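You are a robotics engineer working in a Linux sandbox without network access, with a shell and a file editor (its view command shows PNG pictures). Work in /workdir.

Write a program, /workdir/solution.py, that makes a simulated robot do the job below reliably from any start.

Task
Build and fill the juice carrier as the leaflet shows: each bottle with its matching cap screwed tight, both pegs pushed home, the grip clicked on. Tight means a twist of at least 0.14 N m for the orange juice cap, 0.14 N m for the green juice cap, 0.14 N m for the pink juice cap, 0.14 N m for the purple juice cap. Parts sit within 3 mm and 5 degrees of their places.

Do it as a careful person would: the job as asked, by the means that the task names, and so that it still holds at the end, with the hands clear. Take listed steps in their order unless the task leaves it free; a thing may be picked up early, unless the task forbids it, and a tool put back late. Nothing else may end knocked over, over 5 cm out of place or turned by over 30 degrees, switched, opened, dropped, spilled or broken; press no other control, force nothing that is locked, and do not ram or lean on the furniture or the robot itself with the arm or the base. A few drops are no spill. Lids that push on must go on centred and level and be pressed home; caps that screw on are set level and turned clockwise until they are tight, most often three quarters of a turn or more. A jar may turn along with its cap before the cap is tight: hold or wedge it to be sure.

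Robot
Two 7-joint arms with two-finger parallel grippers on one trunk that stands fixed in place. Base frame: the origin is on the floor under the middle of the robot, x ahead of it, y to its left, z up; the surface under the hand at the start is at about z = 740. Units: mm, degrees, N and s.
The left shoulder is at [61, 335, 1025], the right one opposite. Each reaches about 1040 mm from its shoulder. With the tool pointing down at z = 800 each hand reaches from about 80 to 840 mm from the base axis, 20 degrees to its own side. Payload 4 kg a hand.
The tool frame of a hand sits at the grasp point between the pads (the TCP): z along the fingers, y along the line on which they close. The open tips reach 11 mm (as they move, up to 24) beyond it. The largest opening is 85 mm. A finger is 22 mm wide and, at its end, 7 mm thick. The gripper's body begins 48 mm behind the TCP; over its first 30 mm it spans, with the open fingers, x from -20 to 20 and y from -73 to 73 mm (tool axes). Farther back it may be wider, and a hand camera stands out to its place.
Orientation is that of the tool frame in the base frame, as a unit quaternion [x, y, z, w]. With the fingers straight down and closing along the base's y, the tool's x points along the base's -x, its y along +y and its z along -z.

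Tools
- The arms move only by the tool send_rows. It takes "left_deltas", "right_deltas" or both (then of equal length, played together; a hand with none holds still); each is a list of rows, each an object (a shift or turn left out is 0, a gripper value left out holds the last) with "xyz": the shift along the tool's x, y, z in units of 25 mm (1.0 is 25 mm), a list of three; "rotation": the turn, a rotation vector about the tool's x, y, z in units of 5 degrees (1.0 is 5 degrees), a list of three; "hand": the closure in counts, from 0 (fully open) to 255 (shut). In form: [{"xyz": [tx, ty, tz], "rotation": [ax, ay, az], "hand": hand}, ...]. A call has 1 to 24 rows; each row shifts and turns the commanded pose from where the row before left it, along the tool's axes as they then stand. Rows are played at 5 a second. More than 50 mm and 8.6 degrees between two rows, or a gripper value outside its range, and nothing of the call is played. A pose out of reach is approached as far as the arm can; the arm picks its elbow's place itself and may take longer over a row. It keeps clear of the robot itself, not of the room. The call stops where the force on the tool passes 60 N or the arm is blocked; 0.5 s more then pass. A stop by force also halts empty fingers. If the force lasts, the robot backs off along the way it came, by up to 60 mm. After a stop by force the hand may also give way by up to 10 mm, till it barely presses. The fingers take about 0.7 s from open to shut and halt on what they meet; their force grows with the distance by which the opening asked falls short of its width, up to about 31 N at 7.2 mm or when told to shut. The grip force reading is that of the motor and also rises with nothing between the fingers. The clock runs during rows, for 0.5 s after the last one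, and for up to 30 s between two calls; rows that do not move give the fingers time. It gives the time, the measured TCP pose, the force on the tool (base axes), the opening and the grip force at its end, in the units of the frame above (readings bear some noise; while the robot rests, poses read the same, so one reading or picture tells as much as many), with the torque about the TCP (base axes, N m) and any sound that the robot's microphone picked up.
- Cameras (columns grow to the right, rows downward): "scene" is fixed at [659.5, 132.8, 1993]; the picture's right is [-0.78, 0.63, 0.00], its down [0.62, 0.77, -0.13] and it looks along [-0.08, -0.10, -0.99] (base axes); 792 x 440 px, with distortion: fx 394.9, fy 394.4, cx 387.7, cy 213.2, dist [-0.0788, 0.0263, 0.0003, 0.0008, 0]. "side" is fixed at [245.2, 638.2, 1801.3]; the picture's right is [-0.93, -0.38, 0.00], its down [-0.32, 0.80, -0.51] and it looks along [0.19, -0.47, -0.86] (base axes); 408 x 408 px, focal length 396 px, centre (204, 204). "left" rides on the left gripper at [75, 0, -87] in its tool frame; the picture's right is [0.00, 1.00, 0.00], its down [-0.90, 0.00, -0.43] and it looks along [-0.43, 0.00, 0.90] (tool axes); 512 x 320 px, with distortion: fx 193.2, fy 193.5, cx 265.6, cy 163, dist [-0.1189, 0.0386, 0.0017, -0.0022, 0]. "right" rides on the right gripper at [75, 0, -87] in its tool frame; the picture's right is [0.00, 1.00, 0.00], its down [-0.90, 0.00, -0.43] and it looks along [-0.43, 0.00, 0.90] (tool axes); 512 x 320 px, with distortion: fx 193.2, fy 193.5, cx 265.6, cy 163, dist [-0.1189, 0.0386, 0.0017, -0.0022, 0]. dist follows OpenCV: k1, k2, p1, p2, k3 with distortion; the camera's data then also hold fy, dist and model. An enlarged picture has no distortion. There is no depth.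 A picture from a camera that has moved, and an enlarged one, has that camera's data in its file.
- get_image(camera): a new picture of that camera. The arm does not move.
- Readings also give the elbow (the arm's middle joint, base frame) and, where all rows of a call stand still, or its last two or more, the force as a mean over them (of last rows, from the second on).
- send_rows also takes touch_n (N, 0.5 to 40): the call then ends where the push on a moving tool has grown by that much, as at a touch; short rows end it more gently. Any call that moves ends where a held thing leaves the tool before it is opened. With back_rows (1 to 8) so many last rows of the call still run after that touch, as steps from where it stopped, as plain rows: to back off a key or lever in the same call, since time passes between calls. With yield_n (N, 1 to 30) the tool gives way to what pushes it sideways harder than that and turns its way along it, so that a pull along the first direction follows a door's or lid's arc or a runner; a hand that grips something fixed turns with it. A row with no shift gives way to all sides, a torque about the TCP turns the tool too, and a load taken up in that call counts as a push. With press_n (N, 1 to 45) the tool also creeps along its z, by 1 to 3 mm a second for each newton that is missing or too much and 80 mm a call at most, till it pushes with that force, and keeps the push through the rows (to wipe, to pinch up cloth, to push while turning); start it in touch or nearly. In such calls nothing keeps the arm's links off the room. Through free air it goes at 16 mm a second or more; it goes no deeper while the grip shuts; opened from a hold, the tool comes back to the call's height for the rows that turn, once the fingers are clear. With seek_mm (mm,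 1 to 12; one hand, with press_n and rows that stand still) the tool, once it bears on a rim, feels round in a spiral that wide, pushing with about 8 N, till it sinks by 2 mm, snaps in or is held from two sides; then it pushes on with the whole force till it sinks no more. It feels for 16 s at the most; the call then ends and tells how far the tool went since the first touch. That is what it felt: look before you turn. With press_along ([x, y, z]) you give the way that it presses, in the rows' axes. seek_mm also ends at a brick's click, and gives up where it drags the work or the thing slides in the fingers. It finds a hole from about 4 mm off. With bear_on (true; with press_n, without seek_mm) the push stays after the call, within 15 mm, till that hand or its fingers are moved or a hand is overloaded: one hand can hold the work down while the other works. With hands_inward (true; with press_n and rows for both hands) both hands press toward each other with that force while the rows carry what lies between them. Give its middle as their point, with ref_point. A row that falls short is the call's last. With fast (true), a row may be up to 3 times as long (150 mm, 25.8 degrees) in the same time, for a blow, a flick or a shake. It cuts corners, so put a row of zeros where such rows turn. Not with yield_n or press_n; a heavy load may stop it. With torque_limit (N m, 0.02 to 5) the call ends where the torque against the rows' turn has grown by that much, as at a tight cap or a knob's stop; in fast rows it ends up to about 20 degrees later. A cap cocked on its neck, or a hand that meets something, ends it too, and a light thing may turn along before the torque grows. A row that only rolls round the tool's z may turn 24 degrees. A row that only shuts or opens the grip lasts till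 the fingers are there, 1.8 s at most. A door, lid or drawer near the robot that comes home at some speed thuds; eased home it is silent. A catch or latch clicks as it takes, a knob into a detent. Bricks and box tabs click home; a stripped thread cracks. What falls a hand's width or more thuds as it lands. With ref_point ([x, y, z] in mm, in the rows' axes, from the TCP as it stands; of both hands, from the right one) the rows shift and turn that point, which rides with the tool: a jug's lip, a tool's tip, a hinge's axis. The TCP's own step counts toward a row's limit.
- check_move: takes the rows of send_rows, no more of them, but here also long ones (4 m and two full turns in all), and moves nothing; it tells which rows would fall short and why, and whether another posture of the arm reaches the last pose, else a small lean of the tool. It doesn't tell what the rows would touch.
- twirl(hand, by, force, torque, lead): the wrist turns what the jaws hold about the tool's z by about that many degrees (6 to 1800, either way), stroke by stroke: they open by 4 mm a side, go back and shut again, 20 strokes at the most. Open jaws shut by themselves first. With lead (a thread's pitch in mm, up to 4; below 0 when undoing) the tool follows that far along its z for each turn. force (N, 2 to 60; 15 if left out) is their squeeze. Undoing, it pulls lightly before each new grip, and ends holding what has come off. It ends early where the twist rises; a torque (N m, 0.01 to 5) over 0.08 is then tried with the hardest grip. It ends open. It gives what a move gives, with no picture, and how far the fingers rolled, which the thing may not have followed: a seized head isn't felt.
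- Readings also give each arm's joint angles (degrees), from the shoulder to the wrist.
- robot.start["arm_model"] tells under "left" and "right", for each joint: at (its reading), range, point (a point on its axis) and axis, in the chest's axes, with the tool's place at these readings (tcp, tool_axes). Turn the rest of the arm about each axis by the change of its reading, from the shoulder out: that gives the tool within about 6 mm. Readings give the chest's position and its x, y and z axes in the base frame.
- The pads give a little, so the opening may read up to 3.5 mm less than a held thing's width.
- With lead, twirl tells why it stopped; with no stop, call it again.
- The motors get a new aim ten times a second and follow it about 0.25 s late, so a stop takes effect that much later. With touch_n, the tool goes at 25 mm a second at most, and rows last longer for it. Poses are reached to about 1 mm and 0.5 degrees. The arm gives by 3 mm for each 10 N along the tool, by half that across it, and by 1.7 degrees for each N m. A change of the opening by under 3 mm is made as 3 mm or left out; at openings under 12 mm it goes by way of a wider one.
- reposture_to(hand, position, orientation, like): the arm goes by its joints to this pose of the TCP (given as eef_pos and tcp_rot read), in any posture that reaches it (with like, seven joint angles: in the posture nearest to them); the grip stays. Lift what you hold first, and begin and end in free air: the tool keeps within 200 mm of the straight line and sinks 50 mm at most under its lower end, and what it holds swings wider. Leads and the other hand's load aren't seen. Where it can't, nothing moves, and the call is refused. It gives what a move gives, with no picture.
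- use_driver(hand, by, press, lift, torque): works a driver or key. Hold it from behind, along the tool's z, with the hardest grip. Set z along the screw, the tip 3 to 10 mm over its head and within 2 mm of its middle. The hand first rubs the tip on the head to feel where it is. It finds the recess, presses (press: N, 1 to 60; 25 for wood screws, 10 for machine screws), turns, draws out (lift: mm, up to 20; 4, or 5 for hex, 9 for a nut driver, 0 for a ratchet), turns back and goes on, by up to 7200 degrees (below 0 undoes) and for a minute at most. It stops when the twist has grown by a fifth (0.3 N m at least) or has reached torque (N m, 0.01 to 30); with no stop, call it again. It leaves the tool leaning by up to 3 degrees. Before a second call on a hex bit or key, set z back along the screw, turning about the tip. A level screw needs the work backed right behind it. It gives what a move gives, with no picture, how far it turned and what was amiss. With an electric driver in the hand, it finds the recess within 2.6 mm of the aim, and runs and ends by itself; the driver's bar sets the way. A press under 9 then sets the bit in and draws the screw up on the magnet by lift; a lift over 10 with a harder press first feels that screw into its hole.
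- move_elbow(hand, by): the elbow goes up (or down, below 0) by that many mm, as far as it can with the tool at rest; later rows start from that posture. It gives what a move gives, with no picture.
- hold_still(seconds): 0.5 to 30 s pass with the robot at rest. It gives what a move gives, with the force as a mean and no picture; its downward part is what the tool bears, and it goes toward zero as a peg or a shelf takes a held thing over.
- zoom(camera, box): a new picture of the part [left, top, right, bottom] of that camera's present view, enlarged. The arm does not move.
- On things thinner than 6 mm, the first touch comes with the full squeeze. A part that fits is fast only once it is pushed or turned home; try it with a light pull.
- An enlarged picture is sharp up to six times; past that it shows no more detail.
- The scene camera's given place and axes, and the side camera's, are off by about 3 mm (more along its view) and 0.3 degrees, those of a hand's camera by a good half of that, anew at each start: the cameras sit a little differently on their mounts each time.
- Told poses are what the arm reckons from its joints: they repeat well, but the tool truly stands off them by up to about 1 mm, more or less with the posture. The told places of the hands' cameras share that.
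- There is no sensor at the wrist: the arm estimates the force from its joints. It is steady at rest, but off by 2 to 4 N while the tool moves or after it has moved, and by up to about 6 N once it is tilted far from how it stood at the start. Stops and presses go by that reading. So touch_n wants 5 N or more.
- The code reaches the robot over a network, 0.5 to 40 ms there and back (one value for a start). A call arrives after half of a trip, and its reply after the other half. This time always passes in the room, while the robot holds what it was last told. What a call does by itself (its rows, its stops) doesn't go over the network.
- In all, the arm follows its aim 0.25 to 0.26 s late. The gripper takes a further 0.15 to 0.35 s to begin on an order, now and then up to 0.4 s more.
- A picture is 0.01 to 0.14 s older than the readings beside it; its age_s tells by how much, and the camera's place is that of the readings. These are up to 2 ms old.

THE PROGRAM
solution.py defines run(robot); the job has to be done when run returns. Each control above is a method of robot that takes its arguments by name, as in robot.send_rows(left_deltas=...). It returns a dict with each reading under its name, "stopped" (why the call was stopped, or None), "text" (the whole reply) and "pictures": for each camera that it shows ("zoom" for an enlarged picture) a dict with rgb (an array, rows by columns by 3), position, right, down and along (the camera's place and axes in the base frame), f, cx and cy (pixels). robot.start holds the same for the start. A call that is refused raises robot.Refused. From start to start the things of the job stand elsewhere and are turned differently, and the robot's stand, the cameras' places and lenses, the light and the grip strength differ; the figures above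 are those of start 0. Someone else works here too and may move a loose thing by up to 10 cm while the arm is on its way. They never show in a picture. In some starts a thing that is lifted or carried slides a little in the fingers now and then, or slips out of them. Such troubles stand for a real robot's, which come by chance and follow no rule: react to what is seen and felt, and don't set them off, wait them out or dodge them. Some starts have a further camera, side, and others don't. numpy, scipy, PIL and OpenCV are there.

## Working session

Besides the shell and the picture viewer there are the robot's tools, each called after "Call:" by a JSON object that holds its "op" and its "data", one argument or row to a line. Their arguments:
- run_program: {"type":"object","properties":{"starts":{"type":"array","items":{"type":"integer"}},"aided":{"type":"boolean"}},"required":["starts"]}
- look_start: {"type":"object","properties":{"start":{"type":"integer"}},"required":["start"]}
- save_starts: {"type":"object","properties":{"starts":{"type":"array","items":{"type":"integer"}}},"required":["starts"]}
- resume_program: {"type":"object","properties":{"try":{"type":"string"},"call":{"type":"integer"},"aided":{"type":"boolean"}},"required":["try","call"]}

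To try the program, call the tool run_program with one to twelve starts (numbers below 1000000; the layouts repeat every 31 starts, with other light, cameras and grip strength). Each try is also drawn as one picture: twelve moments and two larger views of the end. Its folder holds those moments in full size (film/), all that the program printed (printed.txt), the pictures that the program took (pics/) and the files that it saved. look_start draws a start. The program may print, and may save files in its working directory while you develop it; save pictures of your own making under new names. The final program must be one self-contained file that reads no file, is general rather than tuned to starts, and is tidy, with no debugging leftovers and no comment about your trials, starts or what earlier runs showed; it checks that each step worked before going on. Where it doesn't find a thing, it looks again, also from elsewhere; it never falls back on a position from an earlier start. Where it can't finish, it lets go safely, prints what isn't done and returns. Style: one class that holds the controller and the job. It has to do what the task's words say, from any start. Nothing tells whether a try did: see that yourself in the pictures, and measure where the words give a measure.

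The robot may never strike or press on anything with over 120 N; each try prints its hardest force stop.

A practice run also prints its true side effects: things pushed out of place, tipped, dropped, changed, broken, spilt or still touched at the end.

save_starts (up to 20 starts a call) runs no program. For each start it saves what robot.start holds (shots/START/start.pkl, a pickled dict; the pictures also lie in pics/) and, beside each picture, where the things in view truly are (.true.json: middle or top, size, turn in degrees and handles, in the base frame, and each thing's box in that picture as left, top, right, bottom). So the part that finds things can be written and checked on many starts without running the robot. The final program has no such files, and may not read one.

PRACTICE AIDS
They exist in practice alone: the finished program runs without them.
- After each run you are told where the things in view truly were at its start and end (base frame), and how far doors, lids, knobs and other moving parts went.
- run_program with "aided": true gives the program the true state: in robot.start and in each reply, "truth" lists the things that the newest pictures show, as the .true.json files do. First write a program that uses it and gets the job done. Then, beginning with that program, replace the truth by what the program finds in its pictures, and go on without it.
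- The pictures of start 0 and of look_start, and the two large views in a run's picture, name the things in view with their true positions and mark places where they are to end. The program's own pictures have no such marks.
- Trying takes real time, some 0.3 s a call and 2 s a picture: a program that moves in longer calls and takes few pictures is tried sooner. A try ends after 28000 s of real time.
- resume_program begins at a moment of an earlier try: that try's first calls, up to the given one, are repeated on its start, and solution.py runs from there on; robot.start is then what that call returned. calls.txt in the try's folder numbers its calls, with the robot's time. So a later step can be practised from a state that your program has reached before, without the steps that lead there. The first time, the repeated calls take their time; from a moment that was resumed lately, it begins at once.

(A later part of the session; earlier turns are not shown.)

View /workdir/tmp/verify.png

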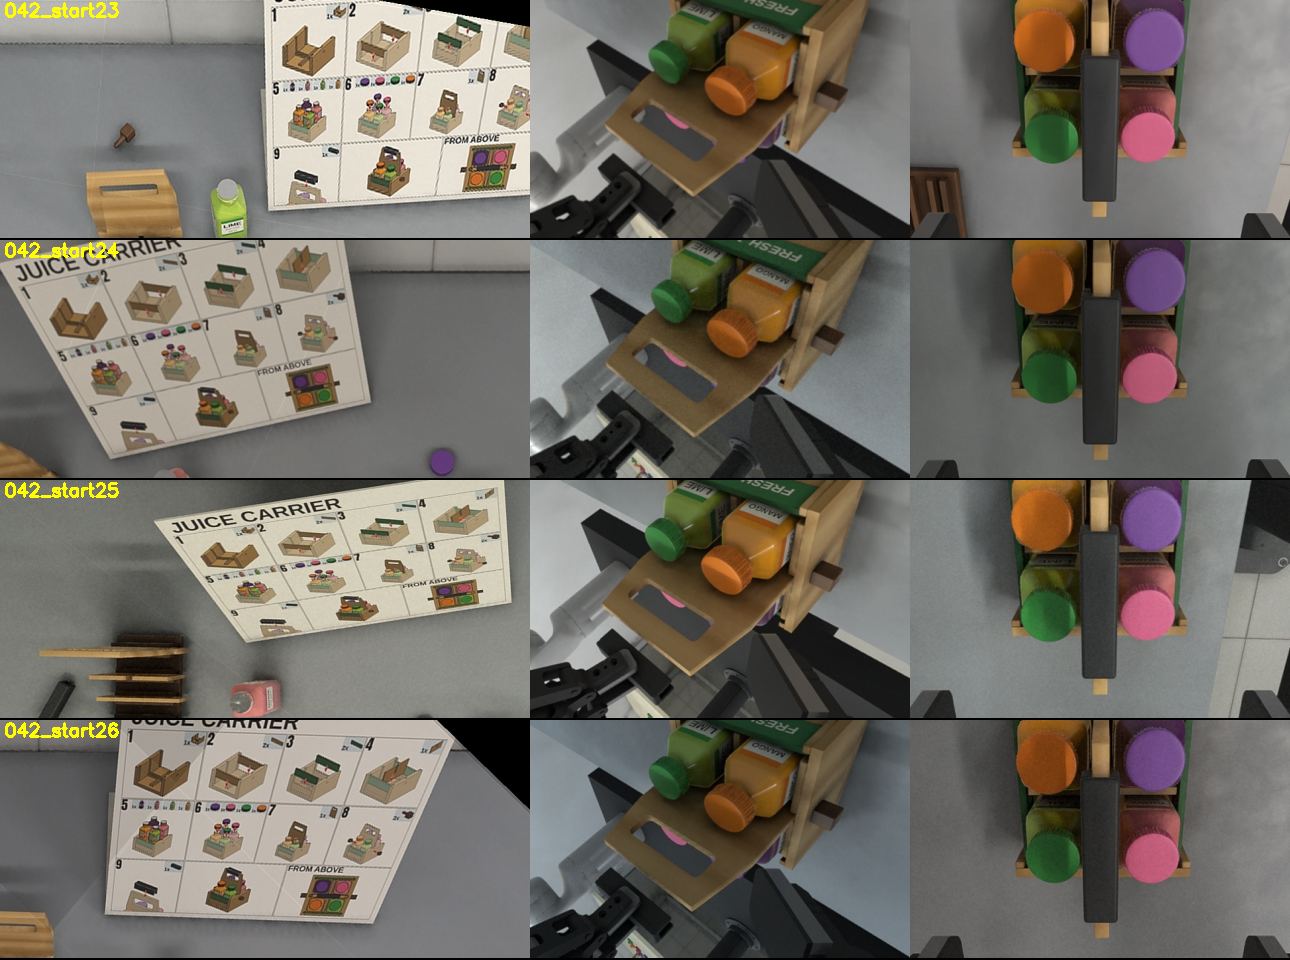

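Call:
{"op": "run_program", "data": {
  "starts": [27,28,29,30]
}}

```text
start 27: the program ran to its end; ended at 1500 s after 733 calls; force stops 0; side effects: none; picture: runs/043_start27/film.png
truly, at the start (base frame, mm): carrier base middle [615.0, 92.0, 779.0], turned -149.0 degrees; plain slat middle [679.0, 308.0, 767.0], turned -101.0 degrees; green slat middle [645.0, 314.0, 767.0], turned -101.0 degrees; plain slat middle [748.0, 295.0, 767.0], turned -101.0 degrees; green slat middle [713.0, 301.0, 767.0], turned -101.0 degrees; cross divider middle [782.0, 288.0, 782.0], turned -101.0 degrees; handle board middle [822.0, 281.0, 844.0], turned -101.0 degrees; locking peg middle [815.0, 449.0, 748.0], turned -13.0 degrees; locking peg middle [477.0, 478.0, 748.0], turned -95.0 degrees; mango juice bottle middle [773.0, -24.0, 799.0], turned -67.0 degrees; lime juice bottle middle [638.0, -118.0, 799.0], turned 13.0 degrees; guava juice bottle middle [698.0, -356.0, 799.0], turned -5.0 degrees; grape juice bottle middle [551.0, -255.0, 799.0], turned -179.0 degrees; orange juice cap middle [736.0, -217.0, 747.0], turned 133.0 degrees; green juice cap middle [470.0, -107.0, 747.0], turned -68.0 degrees; pink juice cap middle [473.0, -215.0, 747.0], turned -133.0 degrees
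truly, at the end (base frame, mm): carrier base middle [441.0, 21.0, 779.0], turned -87.0 degrees; plain slat middle [379.0, 17.0, 767.0], turned -87.0 degrees; green slat middle [379.0, 18.0, 797.0], turned -87.0 degrees; plain slat middle [504.0, 24.0, 767.0], turned -87.0 degrees; green slat middle [504.0, 24.0, 797.0], turned -87.0 degrees; cross divider middle [441.0, 21.0, 782.0], turned -177.0 degrees; handle board middle [442.0, 21.0, 844.0], turned -87.0 degrees; locking peg middle [445.0, -49.0, 799.0], turned -87.0 degrees; locking peg middle [438.0, 91.0, 799.0], turned 94.0 degrees; mango juice bottle middle [478.0, -8.0, 811.0], turned 2.0 degrees; lime juice bottle middle [474.0, 55.0, 811.0], turned 91.0 degrees; guava juice bottle middle [406.0, 50.0, 811.0], turned 91.0 degrees; grape juice bottle middle [411.0, -13.0, 811.0], turned -89.0 degrees; orange juice cap middle [478.0, -8.0, 865.0], turned 16.0 degrees; green juice cap middle [474.0, 55.0, 865.0], turned -96.0 degrees; pink juice cap middle [406.0, 50.0, 865.0], turned 136.0 degrees
peg 1: the peg 1 slipped out of the fingers
The carrier is built and filled.

start 28: the program ran to its end; ended at 1487 s after 714 calls; force stops 0; side effects: none; picture: runs/043_start28/film.png
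truly, at the start (base frame, mm): carrier base middle [534.0, -25.0, 779.0], turned -45.0 degrees; plain slat middle [591.0, 248.0, 767.0], turned -90.0 degrees; green slat middle [556.0, 248.0, 767.0], turned -90.0 degrees; plain slat middle [661.0, 247.0, 767.0], turned -90.0 degrees; green slat middle [626.0, 247.0, 767.0], turned -90.0 degrees; cross divider middle [696.0, 247.0, 782.0], turned -90.0 degrees; handle board middle [736.0, 247.0, 844.0], turned -90.0 degrees; locking peg middle [738.0, 377.0, 748.0], turned -2.0 degrees; locking peg middle [537.0, 131.0, 748.0], turned -72.0 degrees; mango juice bottle middle [741.0, -1.0, 799.0], turned -44.0 degrees; lime juice bottle middle [664.0, -192.0, 799.0], turned 32.0 degrees; guava juice bottle middle [774.0, -312.0, 799.0], turned 161.0 degrees; grape juice bottle middle [426.0, -176.0, 799.0], turned 85.0 degrees; orange juice cap middle [601.0, -400.0, 747.0], turned 122.0 degrees; green juice cap middle [525.0, -250.0, 747.0], turned 6.0 degrees; pink juice cap middle [658.0, -312.0, 747.0], turned 122.0 degrees
truly, at the end (base frame, mm): carrier base middle [447.0, 2.0, 779.0], turned 101.0 degrees; plain slat middle [509.0, 14.0, 767.0], turned -79.0 degrees; green slat middle [509.0, 14.0, 797.0], turned -79.0 degrees; plain slat middle [386.0, -10.0, 767.0], turned -79.0 degrees; green slat middle [386.0, -10.0, 797.0], turned -79.0 degrees; cross divider middle [448.0, 2.0, 782.0], turned 11.0 degrees; handle board middle [447.0, 2.0, 844.0], turned -79.0 degrees; locking peg middle [433.0, 71.0, 800.0], turned 101.0 degrees; locking peg middle [461.0, -67.0, 800.0], turned -80.0 degrees; mango juice bottle middle [408.0, 27.0, 811.0], turned 11.0 degrees; lime juice bottle middle [421.0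, -36.0, 811.0], turned 100.0 degrees; guava juice bottle middle [487.0, -22.0, 811.0], turned -169.0 degrees; grape juice bottle middle [475.0, 40.0, 811.0], turned 100.0 degrees; orange juice cap middle [408.0, 27.0, 865.0], turned 102.0 degrees; green juice cap middle [421.0, -36.0, 865.0], turned 106.0 degrees; pink juice cap middle [487.0, -22.0, 865.0], turned 78.0 degrees
The carrier is built and filled.

start 29: the program ran to its end; ended at 1492 s after 731 calls; force stops 0; side effects: none; picture: runs/043_start29/film.png
truly, at the start (base frame, mm): carrier base middle [521.0, -74.0, 779.0], turned 1.0 degrees; plain slat middle [633.0, 87.0, 767.0], turned -84.0 degrees; green slat middle [599.0, 83.0, 767.0], turned -84.0 degrees; plain slat middle [703.0, 94.0, 767.0], turned -84.0 degrees; green slat middle [668.0, 90.0, 767.0], turned -84.0 degrees; cross divider middle [738.0, 98.0, 782.0], turned -84.0 degrees; handle board middle [778.0, 102.0, 844.0], turned -84.0 degrees; locking peg middle [573.0, 223.0, 748.0], turned -3.0 degrees; locking peg middle [672.0, 314.0, 748.0], turned 150.0 degrees; mango juice bottle middle [529.0, -212.0, 799.0], turned 90.0 degrees; lime juice bottle middle [702.0, -206.0, 799.0], turned 164.0 degrees; guava juice bottle middle [680.0, -442.0, 799.0], turned 175.0 degrees; grape juice bottle middle [779.0, -308.0, 799.0], turned -1.0 degrees; orange juice cap middle [723.0, -111.0, 747.0], turned 164.0 degrees; green juice cap middle [609.0, -389.0, 747.0], turned -128.0 degrees; pink juice cap middle [409.0, -273.0, 747.0], turned -126.0 degrees
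truly, at the end (base frame, mm): carrier base middle [446.0, 7.0, 779.0], turned 93.0 degrees; plain slat middle [383.0, 4.0, 767.0], turned -87.0 degrees; green slat middle [383.0, 4.0, 797.0], turned -87.0 degrees; plain slat middle [508.0, 10.0, 767.0], turned -87.0 degrees; green slat middle [508.0, 10.0, 797.0], turned -87.0 degrees; cross divider middle [446.0, 7.0, 782.0], turned 3.0 degrees; handle board middle [446.0, 8.0, 844.0], turned -87.0 degrees; locking peg middle [449.0, -63.0, 800.0], turned -87.0 degrees; locking peg middle [443.0, 77.0, 799.0], turned 93.0 degrees; mango juice bottle middle [483.0, -22.0, 811.0], turned -178.0 degrees; lime juice bottle middle [477.0, 42.0, 811.0], turned -178.0 degrees; guava juice bottle middle [411.0, 37.0, 811.0], turned -88.0 degrees; grape juice bottle middle [415.0, -27.0, 811.0], turned 91.0 degrees; orange juice cap middle [483.0, -22.0, 865.0], turned 105.0 degrees; green juice cap middle [477.0, 42.0, 865.0], turned 174.0 degrees; pink juice cap middle [411.0, 37.0, 865.0], turned -154.0 degrees
The carrier is built and filled.

start 30: the program ran to its end; ended at 1505 s after 715 calls; force stops 0; side effects: none; picture: runs/043_start30/film.png
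truly, at the start (base frame, mm): carrier base middle [431.0, 1.0, 779.0], turned 144.0 degrees; plain slat middle [496.0, 345.0, 767.0], turned -106.0 degrees; green slat middle [463.0, 355.0, 767.0], turned -106.0 degrees; plain slat middle [564.0, 326.0, 767.0], turned -106.0 degrees; green slat middle [530.0, 336.0, 767.0], turned -106.0 degrees; cross divider middle [597.0, 316.0, 782.0], turned -106.0 degrees; handle board middle [636.0, 305.0, 844.0], turned -106.0 degrees; locking peg middle [837.0, 364.0, 748.0], turned -148.0 degrees; locking peg middle [547.0, 180.0, 748.0], turned 15.0 degrees; mango juice bottle middle [836.0, -357.0, 799.0], turned 159.0 degrees; lime juice bottle middle [405.0, -291.0, 799.0], turned 84.0 degrees; guava juice bottle middle [754.0, -107.0, 799.0], turned 130.0 degrees; grape juice bottle middle [413.0, -180.0, 799.0], turned -95.0 degrees; orange juice cap middle [641.0, -90.0, 747.0], turned 150.0 degrees; green juice cap middle [717.0, 52.0, 747.0], turned -135.0 degrees; pink juice cap middle [580.0, -416.0, 747.0], turned -175.0 degrees
truly, at the end (base frame, mm): carrier base middle [451.0, 3.0, 779.0], turned -93.0 degrees; plain slat middle [514.0, -1.0, 767.0], turned 87.0 degrees; green slat middle [514.0, -1.0, 797.0], turned 87.0 degrees; plain slat middle [389.0, 6.0, 767.0], turned 87.0 degrees; green slat middle [389.0, 6.0, 797.0], turned 87.0 degrees; cross divider middle [451.0, 2.0, 782.0], turned 177.0 degrees; handle board middle [451.0, 2.0, 844.0], turned -93.0 degrees; locking peg middle [456.0, 73.0, 800.0], turned 87.0 degrees; locking peg middle [447.0, -67.0, 799.0], turned -93.0 degrees; mango juice bottle middle [419.0, 36.0, 811.0], turned -95.0 degrees; lime juice bottle middle [416.0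, -28.0, 811.0], turned -95.0 degrees; guava juice bottle middle [484.0, -31.0, 811.0], turned 86.0 degrees; grape juice bottle middle [486.0, 34.0, 811.0], turned -94.0 degrees; orange juice cap middle [419.0, 36.0, 865.0], turned 144.0 degrees; green juice cap middle [416.0, -28.0, 865.0], turned 161.0 degrees; pink juice cap middle [484.0, -31.0, 865.0], turned -119.0 degrees
The carrier is built and filled.
```

```bash
cd /workdir && python3 verify.py 043_start27 043_start28 043_start29 043_start30; cp solution.py tmp/solution_final_a.py
```

```text
(no output)
```

View /workdir/tmp/verify.png

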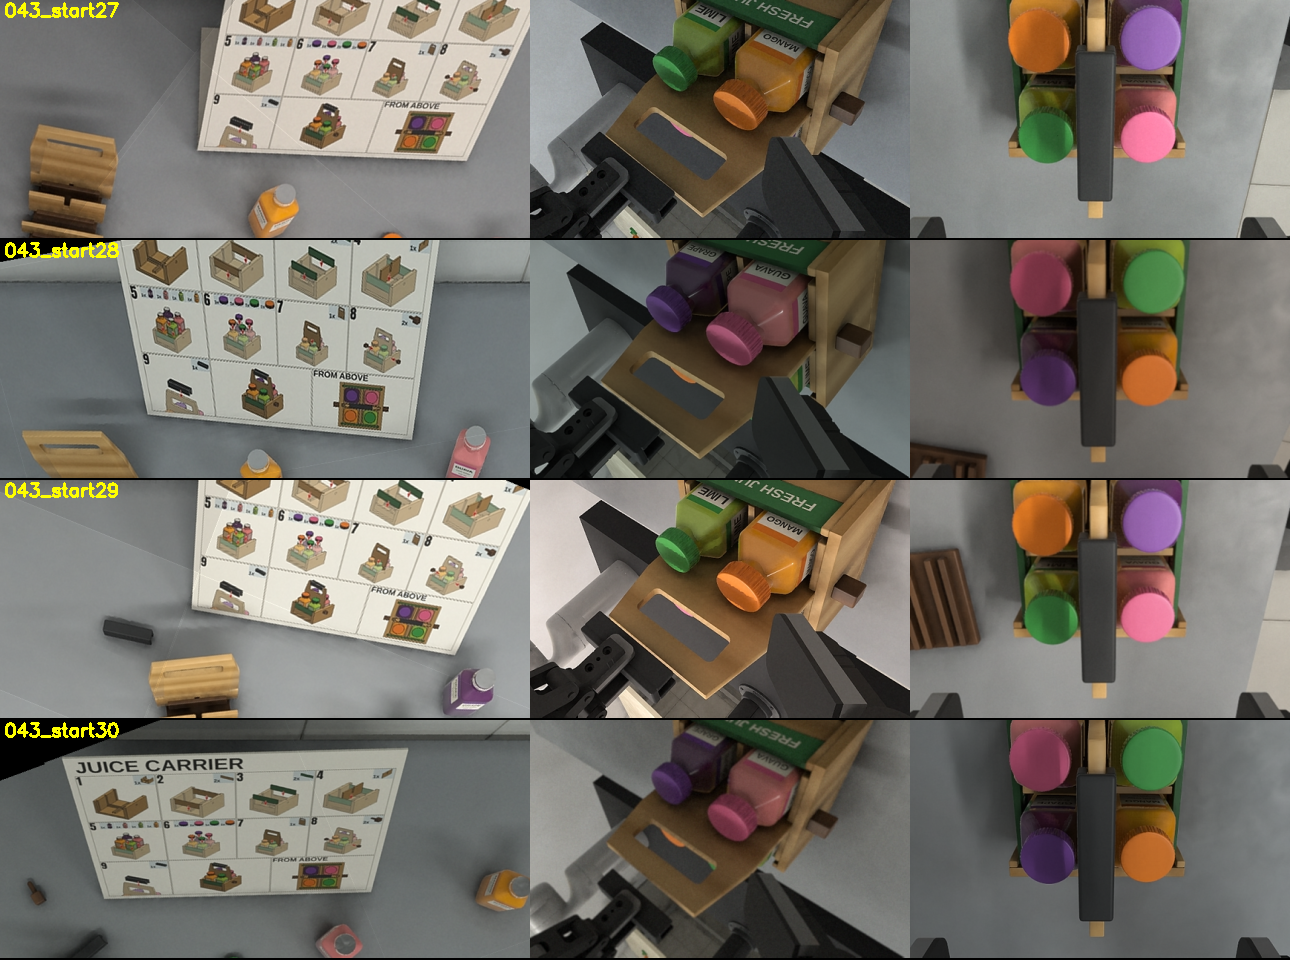

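Call:
{"op": "run_program", "data": {
  "starts": [311,937,1248,2179,3110,4030,5585,6206]
}}

```text
start 311: the program ran to its end; ended at 1554 s after 740 calls; force stops 0; side effects: none; picture: runs/044_start311/film.png
truly, at the start (base frame, mm): carrier base middle [597.0, 28.0, 779.0], turned 74.0 degrees; plain slat middle [644.0, 234.0, 767.0], turned -89.0 degrees; green slat middle [609.0, 233.0, 767.0], turned -89.0 degrees; plain slat middle [714.0, 234.0, 767.0], turned -89.0 degrees; green slat middle [679.0, 234.0, 767.0], turned -89.0 degrees; cross divider middle [749.0, 235.0, 782.0], turned -89.0 degrees; handle board middle [789.0, 235.0, 844.0], turned -89.0 degrees; locking peg middle [419.0, 110.0, 748.0], turned -38.0 degrees; locking peg middle [637.0, 333.0, 748.0], turned 8.0 degrees; mango juice bottle middle [723.0, -162.0, 799.0], turned -4.0 degrees; lime juice bottle middle [616.0, -385.0, 799.0], turned -167.0 degrees; guava juice bottle middle [545.0, -147.0, 799.0], turned -101.0 degrees; grape juice bottle middle [762.0, -29.0, 799.0], turned 177.0 degrees; orange juice cap middle [642.0, -295.0, 747.0], turned -58.0 degrees; green juice cap middle [804.0, -163.0, 747.0], turned 46.0 degrees; pink juice cap middle [636.0, -207.0, 747.0], turned 29.0 degrees
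truly, at the end (base frame, mm): carrier base middle [451.0, -14.0, 779.0], turned 93.0 degrees; plain slat middle [388.0, -18.0, 767.0], turned -87.0 degrees; green slat middle [388.0, -17.0, 797.0], turned -87.0 degrees; plain slat middle [513.0, -11.0, 767.0], turned -87.0 degrees; green slat middle [513.0, -10.0, 797.0], turned -87.0 degrees; cross divider middle [451.0, -14.0, 782.0], turned 3.0 degrees; handle board middle [451.0, -14.0, 844.0], turned -87.0 degrees; locking peg middle [455.0, -84.0, 800.0], turned -87.0 degrees; locking peg middle [446.0, 56.0, 800.0], turned 94.0 degrees; mango juice bottle middle [486.0, -43.0, 811.0], turned 92.0 degrees; lime juice bottle middle [483.0, 20.0, 811.0], turned -88.0 degrees; guava juice bottle middle [415.0, 17.0, 811.0], turned -87.0 degrees; grape juice bottle middle [421.0, -48.0, 811.0], turned -178.0 degrees; orange juice cap middle [486.0, -43.0, 865.0], turned -85.0 degrees; green juice cap middle [483.0, 20.0, 865.0], turned 16.0 degrees; pink juice cap middle [415.0, 17.0, 865.0], turned 2.0 degrees
green bottle: the green bottle slipped out of the fingers
The carrier is built and filled.

start 937: the program ran to its end; ended at 1491 s after 723 calls; force stops 0; side effects: none; picture: runs/044_start937/film.png
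truly, at the start (base frame, mm): carrier base middle [690.0, 71.0, 779.0], turned 93.0 degrees; plain slat middle [628.0, 249.0, 767.0], turned -77.0 degrees; green slat middle [594.0, 241.0, 767.0], turned -77.0 degrees; plain slat middle [696.0, 265.0, 767.0], turned -77.0 degrees; green slat middle [662.0, 257.0, 767.0], turned -77.0 degrees; cross divider middle [730.0, 273.0, 782.0], turned -77.0 degrees; handle board middle [769.0, 282.0, 844.0], turned -77.0 degrees; locking peg middle [618.0, 409.0, 748.0], turned 111.0 degrees; locking peg middle [713.0, 428.0, 748.0], turned -94.0 degrees; mango juice bottle middle [761.0, -165.0, 799.0], turned -12.0 degrees; lime juice bottle middle [414.0, -248.0, 799.0], turned 23.0 degrees; guava juice bottle middle [743.0, -82.0, 799.0], turned -79.0 degrees; grape juice bottle middle [535.0, -199.0, 799.0], turned -3.0 degrees; orange juice cap middle [442.0, -467.0, 747.0], turned 179.0 degrees; green juice cap middle [440.0, 38.0, 747.0], turned -64.0 degrees; pink juice cap middle [657.0, -106.0, 747.0], turned 19.0 degrees
truly, at the end (base frame, mm): carrier base middle [446.0, 1.0, 779.0], turned 91.0 degrees; plain slat middle [384.0, 1.0, 767.0], turned -89.0 degrees; green slat middle [384.0, 0.0, 797.0], turned -89.0 degrees; plain slat middle [509.0, 2.0, 767.0], turned -89.0 degrees; green slat middle [509.0, 2.0, 797.0], turned -89.0 degrees; cross divider middle [446.0, 1.0, 782.0], turned 1.0 degrees; handle board middle [446.0, 1.0, 844.0], turned -89.0 degrees; locking peg middle [446.0, 71.0, 799.0], turned 91.0 degrees; locking peg middle [447.0, -69.0, 800.0], turned -90.0 degrees; mango juice bottle middle [481.0, -29.0, 811.0], turned -1.0 degrees; lime juice bottle middle [479.0, 32.0,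 811.0], turned 90.0 degrees; guava juice bottle middle [411.0, 33.0, 811.0], turned -1.0 degrees; grape juice bottle middle [414.0, -30.0, 811.0], turned 89.0 degrees; orange juice cap middle [481.0, -29.0, 865.0], turned 119.0 degrees; green juice cap middle [479.0, 32.0, 865.0], turned -124.0 degrees; pink juice cap middle [411.0, 33.0, 865.0], turned -103.0 degrees
The carrier is built and filled.

start 1248: the program ran to its end; ended at 1630 s after 748 calls; force stops 0; side effects: none; picture: runs/044_start1248/film.png
truly, at the start (base frame, mm): carrier base middle [509.0, -55.0, 779.0], turned 8.0 degrees; plain slat middle [592.0, 173.0, 767.0], turned -83.0 degrees; green slat middle [557.0, 169.0, 767.0], turned -83.0 degrees; plain slat middle [661.0, 183.0, 767.0], turned -83.0 degrees; green slat middle [626.0, 178.0, 767.0], turned -83.0 degrees; cross divider middle [696.0, 187.0, 782.0], turned -83.0 degrees; handle board middle [735.0, 192.0, 844.0], turned -83.0 degrees; locking peg middle [586.0, 338.0, 748.0], turned -10.0 degrees; locking peg middle [672.0, 299.0, 748.0], turned 112.0 degrees; mango juice bottle middle [647.0, -37.0, 799.0], turned -155.0 degrees; lime juice bottle middle [477.0, -401.0, 799.0], turned -109.0 degrees; guava juice bottle middle [729.0, -478.0, 799.0], turned 46.0 degrees; grape juice bottle middle [683.0, -300.0, 799.0], turned -74.0 degrees; orange juice cap middle [684.0, -367.0, 747.0], turned 98.0 degrees; green juice cap middle [474.0, -227.0, 747.0], turned -125.0 degrees; pink juice cap middle [448.0, -565.0, 747.0], turned -55.0 degrees
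truly, at the end (base frame, mm): carrier base middle [447.0, -17.0, 779.0], turned 97.0 degrees; plain slat middle [385.0, -24.0, 767.0], turned -83.0 degrees; green slat middle [385.0, -24.0, 797.0], turned -83.0 degrees; plain slat middle [510.0, -10.0, 767.0], turned -83.0 degrees; green slat middle [510.0, -10.0, 797.0], turned -83.0 degrees; cross divider middle [448.0, -17.0, 782.0], turned 7.0 degrees; handle board middle [448.0, -17.0, 844.0], turned -83.0 degrees; locking peg middle [439.0, 53.0, 800.0], turned 97.0 degrees; locking peg middle [455.0, -86.0, 800.0], turned -84.0 degrees; mango juice bottle middle [485.0, -45.0, 811.0], turned -84.0 degrees; lime juice bottle middle [477.0, 19.0, 811.0], turned 5.0 degrees; guava juice bottle middle [412.0, 10.0, 811.0], turned -174.0 degrees; grape juice bottle middle [418.0, -52.0, 811.0], turned 5.0 degrees; orange juice cap middle [485.0, -45.0, 865.0], turned 45.0 degrees; green juice cap middle [477.0, 19.0, 865.0], turned -60.0 degrees; pink juice cap middle [412.0, 10.0, 865.0], turned 44.0 degrees
green bottle: the green bottle slipped out of the fingers
The carrier is built and filled.

start 2179: the program ran to its end; ended at 1626 s after 735 calls; force stops 0; side effects: none; picture: runs/044_start2179/film.png
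truly, at the start (base frame, mm): carrier base middle [604.0, 98.0, 779.0], turned -96.0 degrees; plain slat middle [621.0, 309.0, 767.0], turned -98.0 degrees; green slat middle [586.0, 314.0, 767.0], turned -98.0 degrees; plain slat middle [690.0, 299.0, 767.0], turned -98.0 degrees; green slat middle [656.0, 304.0, 767.0], turned -98.0 degrees; cross divider middle [725.0, 295.0, 782.0], turned -98.0 degrees; handle board middle [764.0, 289.0, 844.0], turned -98.0 degrees; locking peg middle [485.0, 297.0, 748.0], turned 10.0 degrees; locking peg middle [659.0, 424.0, 748.0], turned 59.0 degrees; mango juice bottle middle [388.0, 21.0, 799.0], turned 154.0 degrees; lime juice bottle middle [801.0, -320.0, 799.0], turned 176.0 degrees; guava juice bottle middle [723.0, -81.0, 799.0], turned 91.0 degrees; grape juice bottle middle [588.0, -135.0, 799.0], turned 148.0 degrees; orange juice cap middle [632.0, -37.0, 747.0], turned 62.0 degrees; green juice cap middle [659.0, -259.0, 747.0], turned -48.0 degrees; pink juice cap middle [480.0, 10.0, 747.0], turned -77.0 degrees
truly, at the end (base frame, mm): carrier base middle [449.0, -4.0, 779.0], turned -93.0 degrees; plain slat middle [386.0, -1.0, 767.0], turned -93.0 degrees; green slat middle [386.0, -1.0, 797.0], turned -93.0 degrees; plain slat middle [511.0, -7.0, 767.0], turned -93.0 degrees; green slat middle [511.0, -7.0, 797.0], turned -93.0 degrees; cross divider middle [449.0, -4.0, 782.0], turned 177.0 degrees; handle board middle [449.0, -4.0, 844.0], turned -93.0 degrees; locking peg middle [445.0, -74.0, 799.0], turned -93.0 degrees; locking peg middle [452.0, 66.0, 800.0], turned 88.0 degrees; mango juice bottle middle [483.0, -36.0, 811.0], turned 176.0 degrees; lime juice bottle middle [484.0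, 27.0, 811.0], turned -94.0 degrees; guava juice bottle middle [418.0, 29.0, 811.0], turned 176.0 degrees; grape juice bottle middle [413.0, -33.0, 811.0], turned 176.0 degrees; orange juice cap middle [483.0, -36.0, 865.0], turned -2.0 degrees; green juice cap middle [484.0, 27.0, 865.0], turned -111.0 degrees; pink juice cap middle [418.0, 29.0, 865.0], turned -84.0 degrees
purple cap: the fingers met something beside the purple cap
The carrier is built and filled.

start 3110: the program did not end by itself; ended at 153 s after 76 calls; force stops 0; side effects: none; picture: runs/044_start3110/film.png
truly, at the start (base frame, mm): carrier base middle [757.0, -130.0, 779.0], turned 157.0 degrees; plain slat middle [612.0, 120.0, 767.0], turned -93.0 degrees; green slat middle [577.0, 122.0, 767.0], turned -93.0 degrees; plain slat middle [682.0, 117.0, 767.0], turned -93.0 degrees; green slat middle [647.0, 119.0, 767.0], turned -93.0 degrees; cross divider middle [717.0, 115.0, 782.0], turned -93.0 degrees; handle board middle [757.0, 113.0, 844.0], turned -93.0 degrees; locking peg middle [634.0, 219.0, 748.0], turned 162.0 degrees; locking peg middle [760.0, 395.0, 748.0], turned 131.0 degrees; mango juice bottle middle [458.0, -14.0, 799.0], turned 175.0 degrees; lime juice bottle middle [591.0, -312.0, 799.0], turned -85.0 degrees; guava juice bottle middle [603.0, -594.0, 799.0], turned 29.0 degrees; grape juice bottle middle [597.0, -205.0, 799.0], turned 133.0 degrees; orange juice cap middle [663.0, -480.0, 747.0], turned 47.0 degrees; green juice cap middle [755.0, -402.0, 747.0], turned -101.0 degrees; pink juice cap middle [687.0, -296.0, 747.0], turned 63.0 degrees
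truly, at the end (base frame, mm): carrier base middle [441.0, 1.0, 779.0], turned 105.0 degrees; plain slat middle [612.0, 120.0, 767.0], turned -93.0 degrees; green slat middle [577.0, 122.0, 767.0], turned -93.0 degrees; plain slat middle [682.0, 117.0, 767.0], turned -93.0 degrees; green slat middle [647.0, 119.0, 767.0], turned -93.0 degrees; cross divider middle [717.0, 115.0, 782.0], turned -93.0 degrees; handle board middle [757.0, 113.0, 844.0], turned -93.0 degrees; locking peg middle [634.0, 219.0, 748.0], turned 162.0 degrees; locking peg middle [760.0, 395.0, 748.0], turned 131.0 degrees; mango juice bottle middle [327.0, 224.0, 799.0], turned 152.0 degrees; lime juice bottle middle [591.0, -312.0, 799.0], turned -85.0 degrees; guava juice bottle middle [603.0, -594.0, 799.0], turned 29.0 degrees; grape juice bottle middle [597.0, -205.0, 799.0], turned 133.0 degrees; orange juice cap middle [663.0, -480.0, 747.0], turned 47.0 degrees; green juice cap middle [755.0, -402.0, 747.0], turned -101.0 degrees; pink juice cap middle [687.0, -296.0, 747.0], turned 63.0 degrees

start 4030: the program ran to its end; ended at 1481 s after 698 calls; force stops 0; side effects: none; picture: runs/044_start4030/film.png
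truly, at the start (base frame, mm): carrier base middle [422.0, -170.0, 779.0], turned -35.0 degrees; plain slat middle [633.0, 298.0, 767.0], turned -101.0 degrees; green slat middle [598.0, 304.0, 767.0], turned -101.0 degrees; plain slat middle [702.0, 284.0, 767.0], turned -101.0 degrees; green slat middle [667.0, 291.0, 767.0], turned -101.0 degrees; cross divider middle [736.0, 278.0, 782.0], turned -101.0 degrees; handle board middle [775.0, 270.0, 844.0], turned -101.0 degrees; locking peg middle [556.0, 567.0, 748.0], turned 132.0 degrees; locking peg middle [511.0, 270.0, 748.0], turned -5.0 degrees; mango juice bottle middle [533.0, 94.0, 799.0], turned -21.0 degrees; lime juice bottle middle [693.0, 60.0, 799.0], turned -17.0 degrees; guava juice bottle middle [769.0, -467.0, 799.0], turned 80.0 degrees; grape juice bottle middle [690.0, -120.0, 799.0], turned 160.0 degrees; orange juice cap middle [571.0, -277.0, 747.0], turned -49.0 degrees; green juice cap middle [694.0, -192.0, 747.0], turned 100.0 degrees; pink juice cap middle [697.0, -333.0, 747.0], turned 83.0 degrees
truly, at the end (base frame, mm): carrier base middle [445.0, 0.0, 779.0], turned 93.0 degrees; plain slat middle [508.0, 3.0, 767.0], turned -87.0 degrees; green slat middle [508.0, 2.0, 797.0], turned -87.0 degrees; plain slat middle [383.0, -3.0, 767.0], turned -87.0 degrees; green slat middle [383.0, -3.0, 797.0], turned -87.0 degrees; cross divider middle [445.0, -1.0, 782.0], turned -177.0 degrees; handle board middle [445.0, 0.0, 844.0], turned -87.0 degrees; locking peg middle [442.0, 70.0, 800.0], turned 93.0 degrees; locking peg middle [449.0, -71.0, 800.0], turned -88.0 degrees; mango juice bottle middle [411.0, 31.0, 811.0], turned 1.0 degrees; lime juice bottle middle [413.0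, -33.0, 811.0], turned 2.0 degrees; guava juice bottle middle [481.0, -30.0, 811.0], turned 91.0 degrees; grape juice bottle middle [476.0, 34.0, 811.0], turned -179.0 degrees; orange juice cap middle [411.0, 31.0, 865.0], turned -79.0 degrees; green juice cap middle [413.0, -33.0, 865.0], turned 43.0 degrees; pink juice cap middle [481.0, -30.0, 865.0], turned 25.0 degrees
The carrier is built and filled.

start 5585: the program ran to its end; ended at 1480 s after 719 calls; force stops 0; side effects: none; picture: runs/044_start5585/film.png
truly, at the start (base frame, mm): carrier base middle [501.0, -41.0, 779.0], turned 159.0 degrees; plain slat middle [474.0, 150.0, 767.0], turned -79.0 degrees; green slat middle [440.0, 143.0, 767.0], turned -79.0 degrees; plain slat middle [543.0, 164.0, 767.0], turned -79.0 degrees; green slat middle [508.0, 157.0, 767.0], turned -79.0 degrees; cross divider middle [577.0, 170.0, 782.0], turned -79.0 degrees; handle board middle [616.0, 178.0, 844.0], turned -79.0 degrees; locking peg middle [950.0, 103.0, 748.0], turned 117.0 degrees; locking peg middle [467.0, 387.0, 748.0], turned -143.0 degrees; mango juice bottle middle [747.0, 16.0, 799.0], turned -136.0 degrees; lime juice bottle middle [703.0, -139.0, 799.0], turned -31.0 degrees; guava juice bottle middle [430.0, -208.0, 799.0], turned -136.0 degrees; grape juice bottle middle [571.0, -205.0, 799.0], turned -117.0 degrees; orange juice cap middle [646.0, -244.0, 747.0], turned -27.0 degrees; green juice cap middle [438.0, -341.0, 747.0], turned -110.0 degrees; pink juice cap middle [661.0, -469.0, 747.0], turned 122.0 degrees
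truly, at the end (base frame, mm): carrier base middle [468.0, -32.0, 779.0], turned -83.0 degrees; plain slat middle [530.0, -24.0, 767.0], turned -83.0 degrees; green slat middle [530.0, -24.0, 797.0], turned -83.0 degrees; plain slat middle [405.0, -39.0, 767.0], turned -83.0 degrees; green slat middle [405.0, -39.0, 797.0], turned -83.0 degrees; cross divider middle [468.0, -32.0, 782.0], turned -173.0 degrees; handle board middle [468.0, -31.0, 844.0], turned -83.0 degrees; locking peg middle [475.0, -101.0, 799.0], turned -84.0 degrees; locking peg middle [459.0, 38.0, 800.0], turned 97.0 degrees; mango juice bottle middle [430.0, -4.0, 811.0], turned -174.0 degrees; lime juice bottle middle [438.0, -67.0, 811.0], turned 5.0 degrees; guava juice bottle middle [505.0, -59.0, 811.0], turned -84.0 degrees; grape juice bottle middle [497.0, 4.0, 811.0], turned -85.0 degrees; orange juice cap middle [430.0, -4.0, 865.0], turned -112.0 degrees; green juice cap middle [438.0, -67.0, 865.0], turned -135.0 degrees; pink juice cap middle [505.0, -59.0, 865.0], turned 99.0 degrees
The carrier is built and filled.

start 6206: the program ran to its end; ended at 1606 s after 746 calls; force stops 0; side effects: none; picture: runs/044_start6206/film.png
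truly, at the start (base frame, mm): carrier base middle [518.0, -21.0, 779.0], turned -121.0 degrees; plain slat middle [588.0, 221.0, 767.0], turned -120.0 degrees; green slat middle [557.0, 239.0, 767.0], turned -120.0 degrees; plain slat middle [648.0, 186.0, 767.0], turned -120.0 degrees; green slat middle [618.0, 204.0, 767.0], turned -120.0 degrees; cross divider middle [679.0, 169.0, 782.0], turned -120.0 degrees; handle board middle [713.0, 149.0, 844.0], turned -120.0 degrees; locking peg middle [865.0, 305.0, 748.0], turned -74.0 degrees; locking peg middle [758.0, 391.0, 748.0], turned -158.0 degrees; mango juice bottle middle [709.0, 10.0, 799.0], turned 35.0 degrees; lime juice bottle middle [699.0, -143.0, 799.0], turned 48.0 degrees; guava juice bottle middle [427.0, -188.0, 799.0], turned -56.0 degrees; grape juice bottle middle [571.0, -362.0, 799.0], turned -7.0 degrees; orange juice cap middle [783.0, -334.0, 747.0], turned 58.0 degrees; green juice cap middle [821.0, -409.0, 747.0], turned -172.0 degrees; pink juice cap middle [762.0, -265.0, 747.0], turned 173.0 degrees
truly, at the end (base frame, mm): carrier base middle [449.0, 1.0, 779.0], turned -85.0 degrees; plain slat middle [387.0, -5.0, 767.0], turned 95.0 degrees; green slat middle [387.0, -5.0, 797.0], turned 95.0 degrees; plain slat middle [512.0, 7.0, 767.0], turned 95.0 degrees; green slat middle [512.0, 7.0, 797.0], turned 95.0 degrees; cross divider middle [449.0, 1.0, 782.0], turned -174.0 degrees; handle board middle [449.0, 1.0, 844.0], turned -85.0 degrees; locking peg middle [456.0, -69.0, 799.0], turned -85.0 degrees; locking peg middle [443.0, 71.0, 799.0], turned 96.0 degrees; mango juice bottle middle [487.0, -27.0, 811.0], turned 94.0 degrees; lime juice bottle middle [481.0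, 37.0, 811.0], turned 94.0 degrees; guava juice bottle middle [414.0, 30.0, 811.0], turned 4.0 degrees; grape juice bottle middle [419.0, -34.0, 811.0], turned 94.0 degrees; orange juice cap middle [487.0, -27.0, 865.0], turned 33.0 degrees; green juice cap middle [481.0, 37.0, 865.0], turned 162.0 degrees; pink juice cap middle [414.0, 30.0, 865.0], turned 117.0 degrees
The carrier is built and filled.
```

```bash
cd /workdir && ls -la runs/044_start3110 runs/044_start3110/film; cat runs/044_start3110/printed.txt; tail -25 runs/044_start3110/calls.txt; ls -la --time-style=full-iso runs/044_start3110/pics | tail -8; free -m; dmesg 2>/dev/null | tail -5; ls -ld --time-style=full-iso runs/044*
```

```text
runs/044_start3110:
total 1400
drwxr-xr-x  4 agent agent    4096 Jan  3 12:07 .
drwxr-xr-x 94 agent agent    4096 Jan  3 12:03 ..
-rw-r--r--  1 agent agent    1406 Jan  1  1970 calls.txt
drwxr-xr-x  2 agent agent    4096 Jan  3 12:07 film
-rw-r--r--  1 agent agent 1296082 Jan  1  1970 film.png
drwxr-xr-x  2 agent agent    4096 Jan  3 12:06 pics
-rw-r--r--  1 agent agent       0 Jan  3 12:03 printed.txt
-rw-r--r--  1 agent agent  114639 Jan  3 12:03 solution.py

runs/044_start3110/film:
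total 2520
drwxr-xr-x 2 agent agent   4096 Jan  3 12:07 .
drwxr-xr-x 4 agent agent   4096 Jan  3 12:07 ..
-rw-r--r-- 1 agent agent 227893 Jan  1  1970 00_0s.png
-rw-r--r-- 1 agent agent 206770 Jan  1  1970 01_13s.png
-rw-r--r-- 1 agent agent 206682 Jan  1  1970 02_26s.png
-rw-r--r-- 1 agent agent 206962 Jan  1  1970 03_49s.png
-rw-r--r-- 1 agent agent 209433 Jan  1  1970 04_61s.png
-rw-r--r-- 1 agent agent 219794 Jan  1  1970 05_67s.png
-rw-r--r-- 1 agent agent 207450 Jan  1  1970 06_83s.png
-rw-r--r-- 1 agent agent 208479 Jan  1  1970 07_96s.png
-rw-r--r-- 1 agent agent 207173 Jan  1  1970 08_110s.png
-rw-r--r-- 1 agent agent 207982 Jan  1  1970 09_130s.png
-rw-r--r-- 1 agent agent 219587 Jan  1  1970 10_144s.png
-rw-r--r-- 1 agent agent 222163 Jan  1  1970 11_153s.png
52 105.7 s send_rows
53 105.8 s zoom
54 110.3 s send_rows
55 110.3 s zoom
56 116.3 s send_rows
57 118.2 s send_rows
58 123.7 s send_rows
59 125.6 s send_rows
60 125.7 s zoom
61 130.2 s send_rows
62 131.2 s send_rows
63 131.2 s zoom
64 135.8 s send_rows
65 135.8 s zoom
66 141.6 s send_rows
67 143.5 s send_rows
68 143.5 s get_image
69 143.6 s zoom
70 143.6 s zoom
71 143.7 s zoom
72 143.7 s zoom
73 143.8 s zoom
74 143.8 s zoom
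75 151.4 s send_rows
76 153.0 s send_rows
-rw-r--r-- 1 agent agent    197 1970-01-01 00:00:00.000000000 +0000 090_zoom.json
-rw-r--r-- 1 agent agent 496554 1970-01-01 00:00:00.000000000 +0000 090_zoom.png
-rw-r--r-- 1 agent agent    198 1970-01-01 00:00:00.000000000 +0000 091_zoom.json
-rw-r--r-- 1 agent agent 556526 1970-01-01 00:00:00.000000000 +0000 091_zoom.png
-rw-r--r-- 1 agent agent    197 1970-01-01 00:00:00.000000000 +0000 092_zoom.json
-rw-r--r-- 1 agent agent 537905 1970-01-01 00:00:00.000000000 +0000 092_zoom.png
-rw-r--r-- 1 agent agent    198 1970-01-01 00:00:00.000000000 +0000 093_zoom.json
-rw-r--r-- 1 agent agent 489500 1970-01-01 00:00:00.000000000 +0000 093_zoom.png
               total        used        free      shared  buff/cache   available
Mem:            3984         370        3591          13         259        3614
Swap:              0           0           0
drwxr-xr-x 4 agent agent 4096 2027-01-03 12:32:27.014690329 +0000 runs/044_start1248
drwxr-xr-x 4 agent agent 4096 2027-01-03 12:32:11.674689768 +0000 runs/044_start2179
drwxr-xr-x 4 agent agent 4096 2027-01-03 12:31:28.978688208 +0000 runs/044_start311
drwxr-xr-x 4 agent agent 4096 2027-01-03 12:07:18.618635198 +0000 runs/044_start3110
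drwxr-xr-x 4 agent agent 4096 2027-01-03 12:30:30.550686072 +0000 runs/044_start4030
drwxr-xr-x 4 agent agent 4096 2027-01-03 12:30:22.738685787 +0000 runs/044_start5585
drwxr-xr-x 4 agent agent 4096 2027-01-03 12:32:47.782691088 +0000 runs/044_start6206
drwxr-xr-x 4 agent agent 4096 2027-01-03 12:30:52.994686892 +0000 runs/044_start937
```

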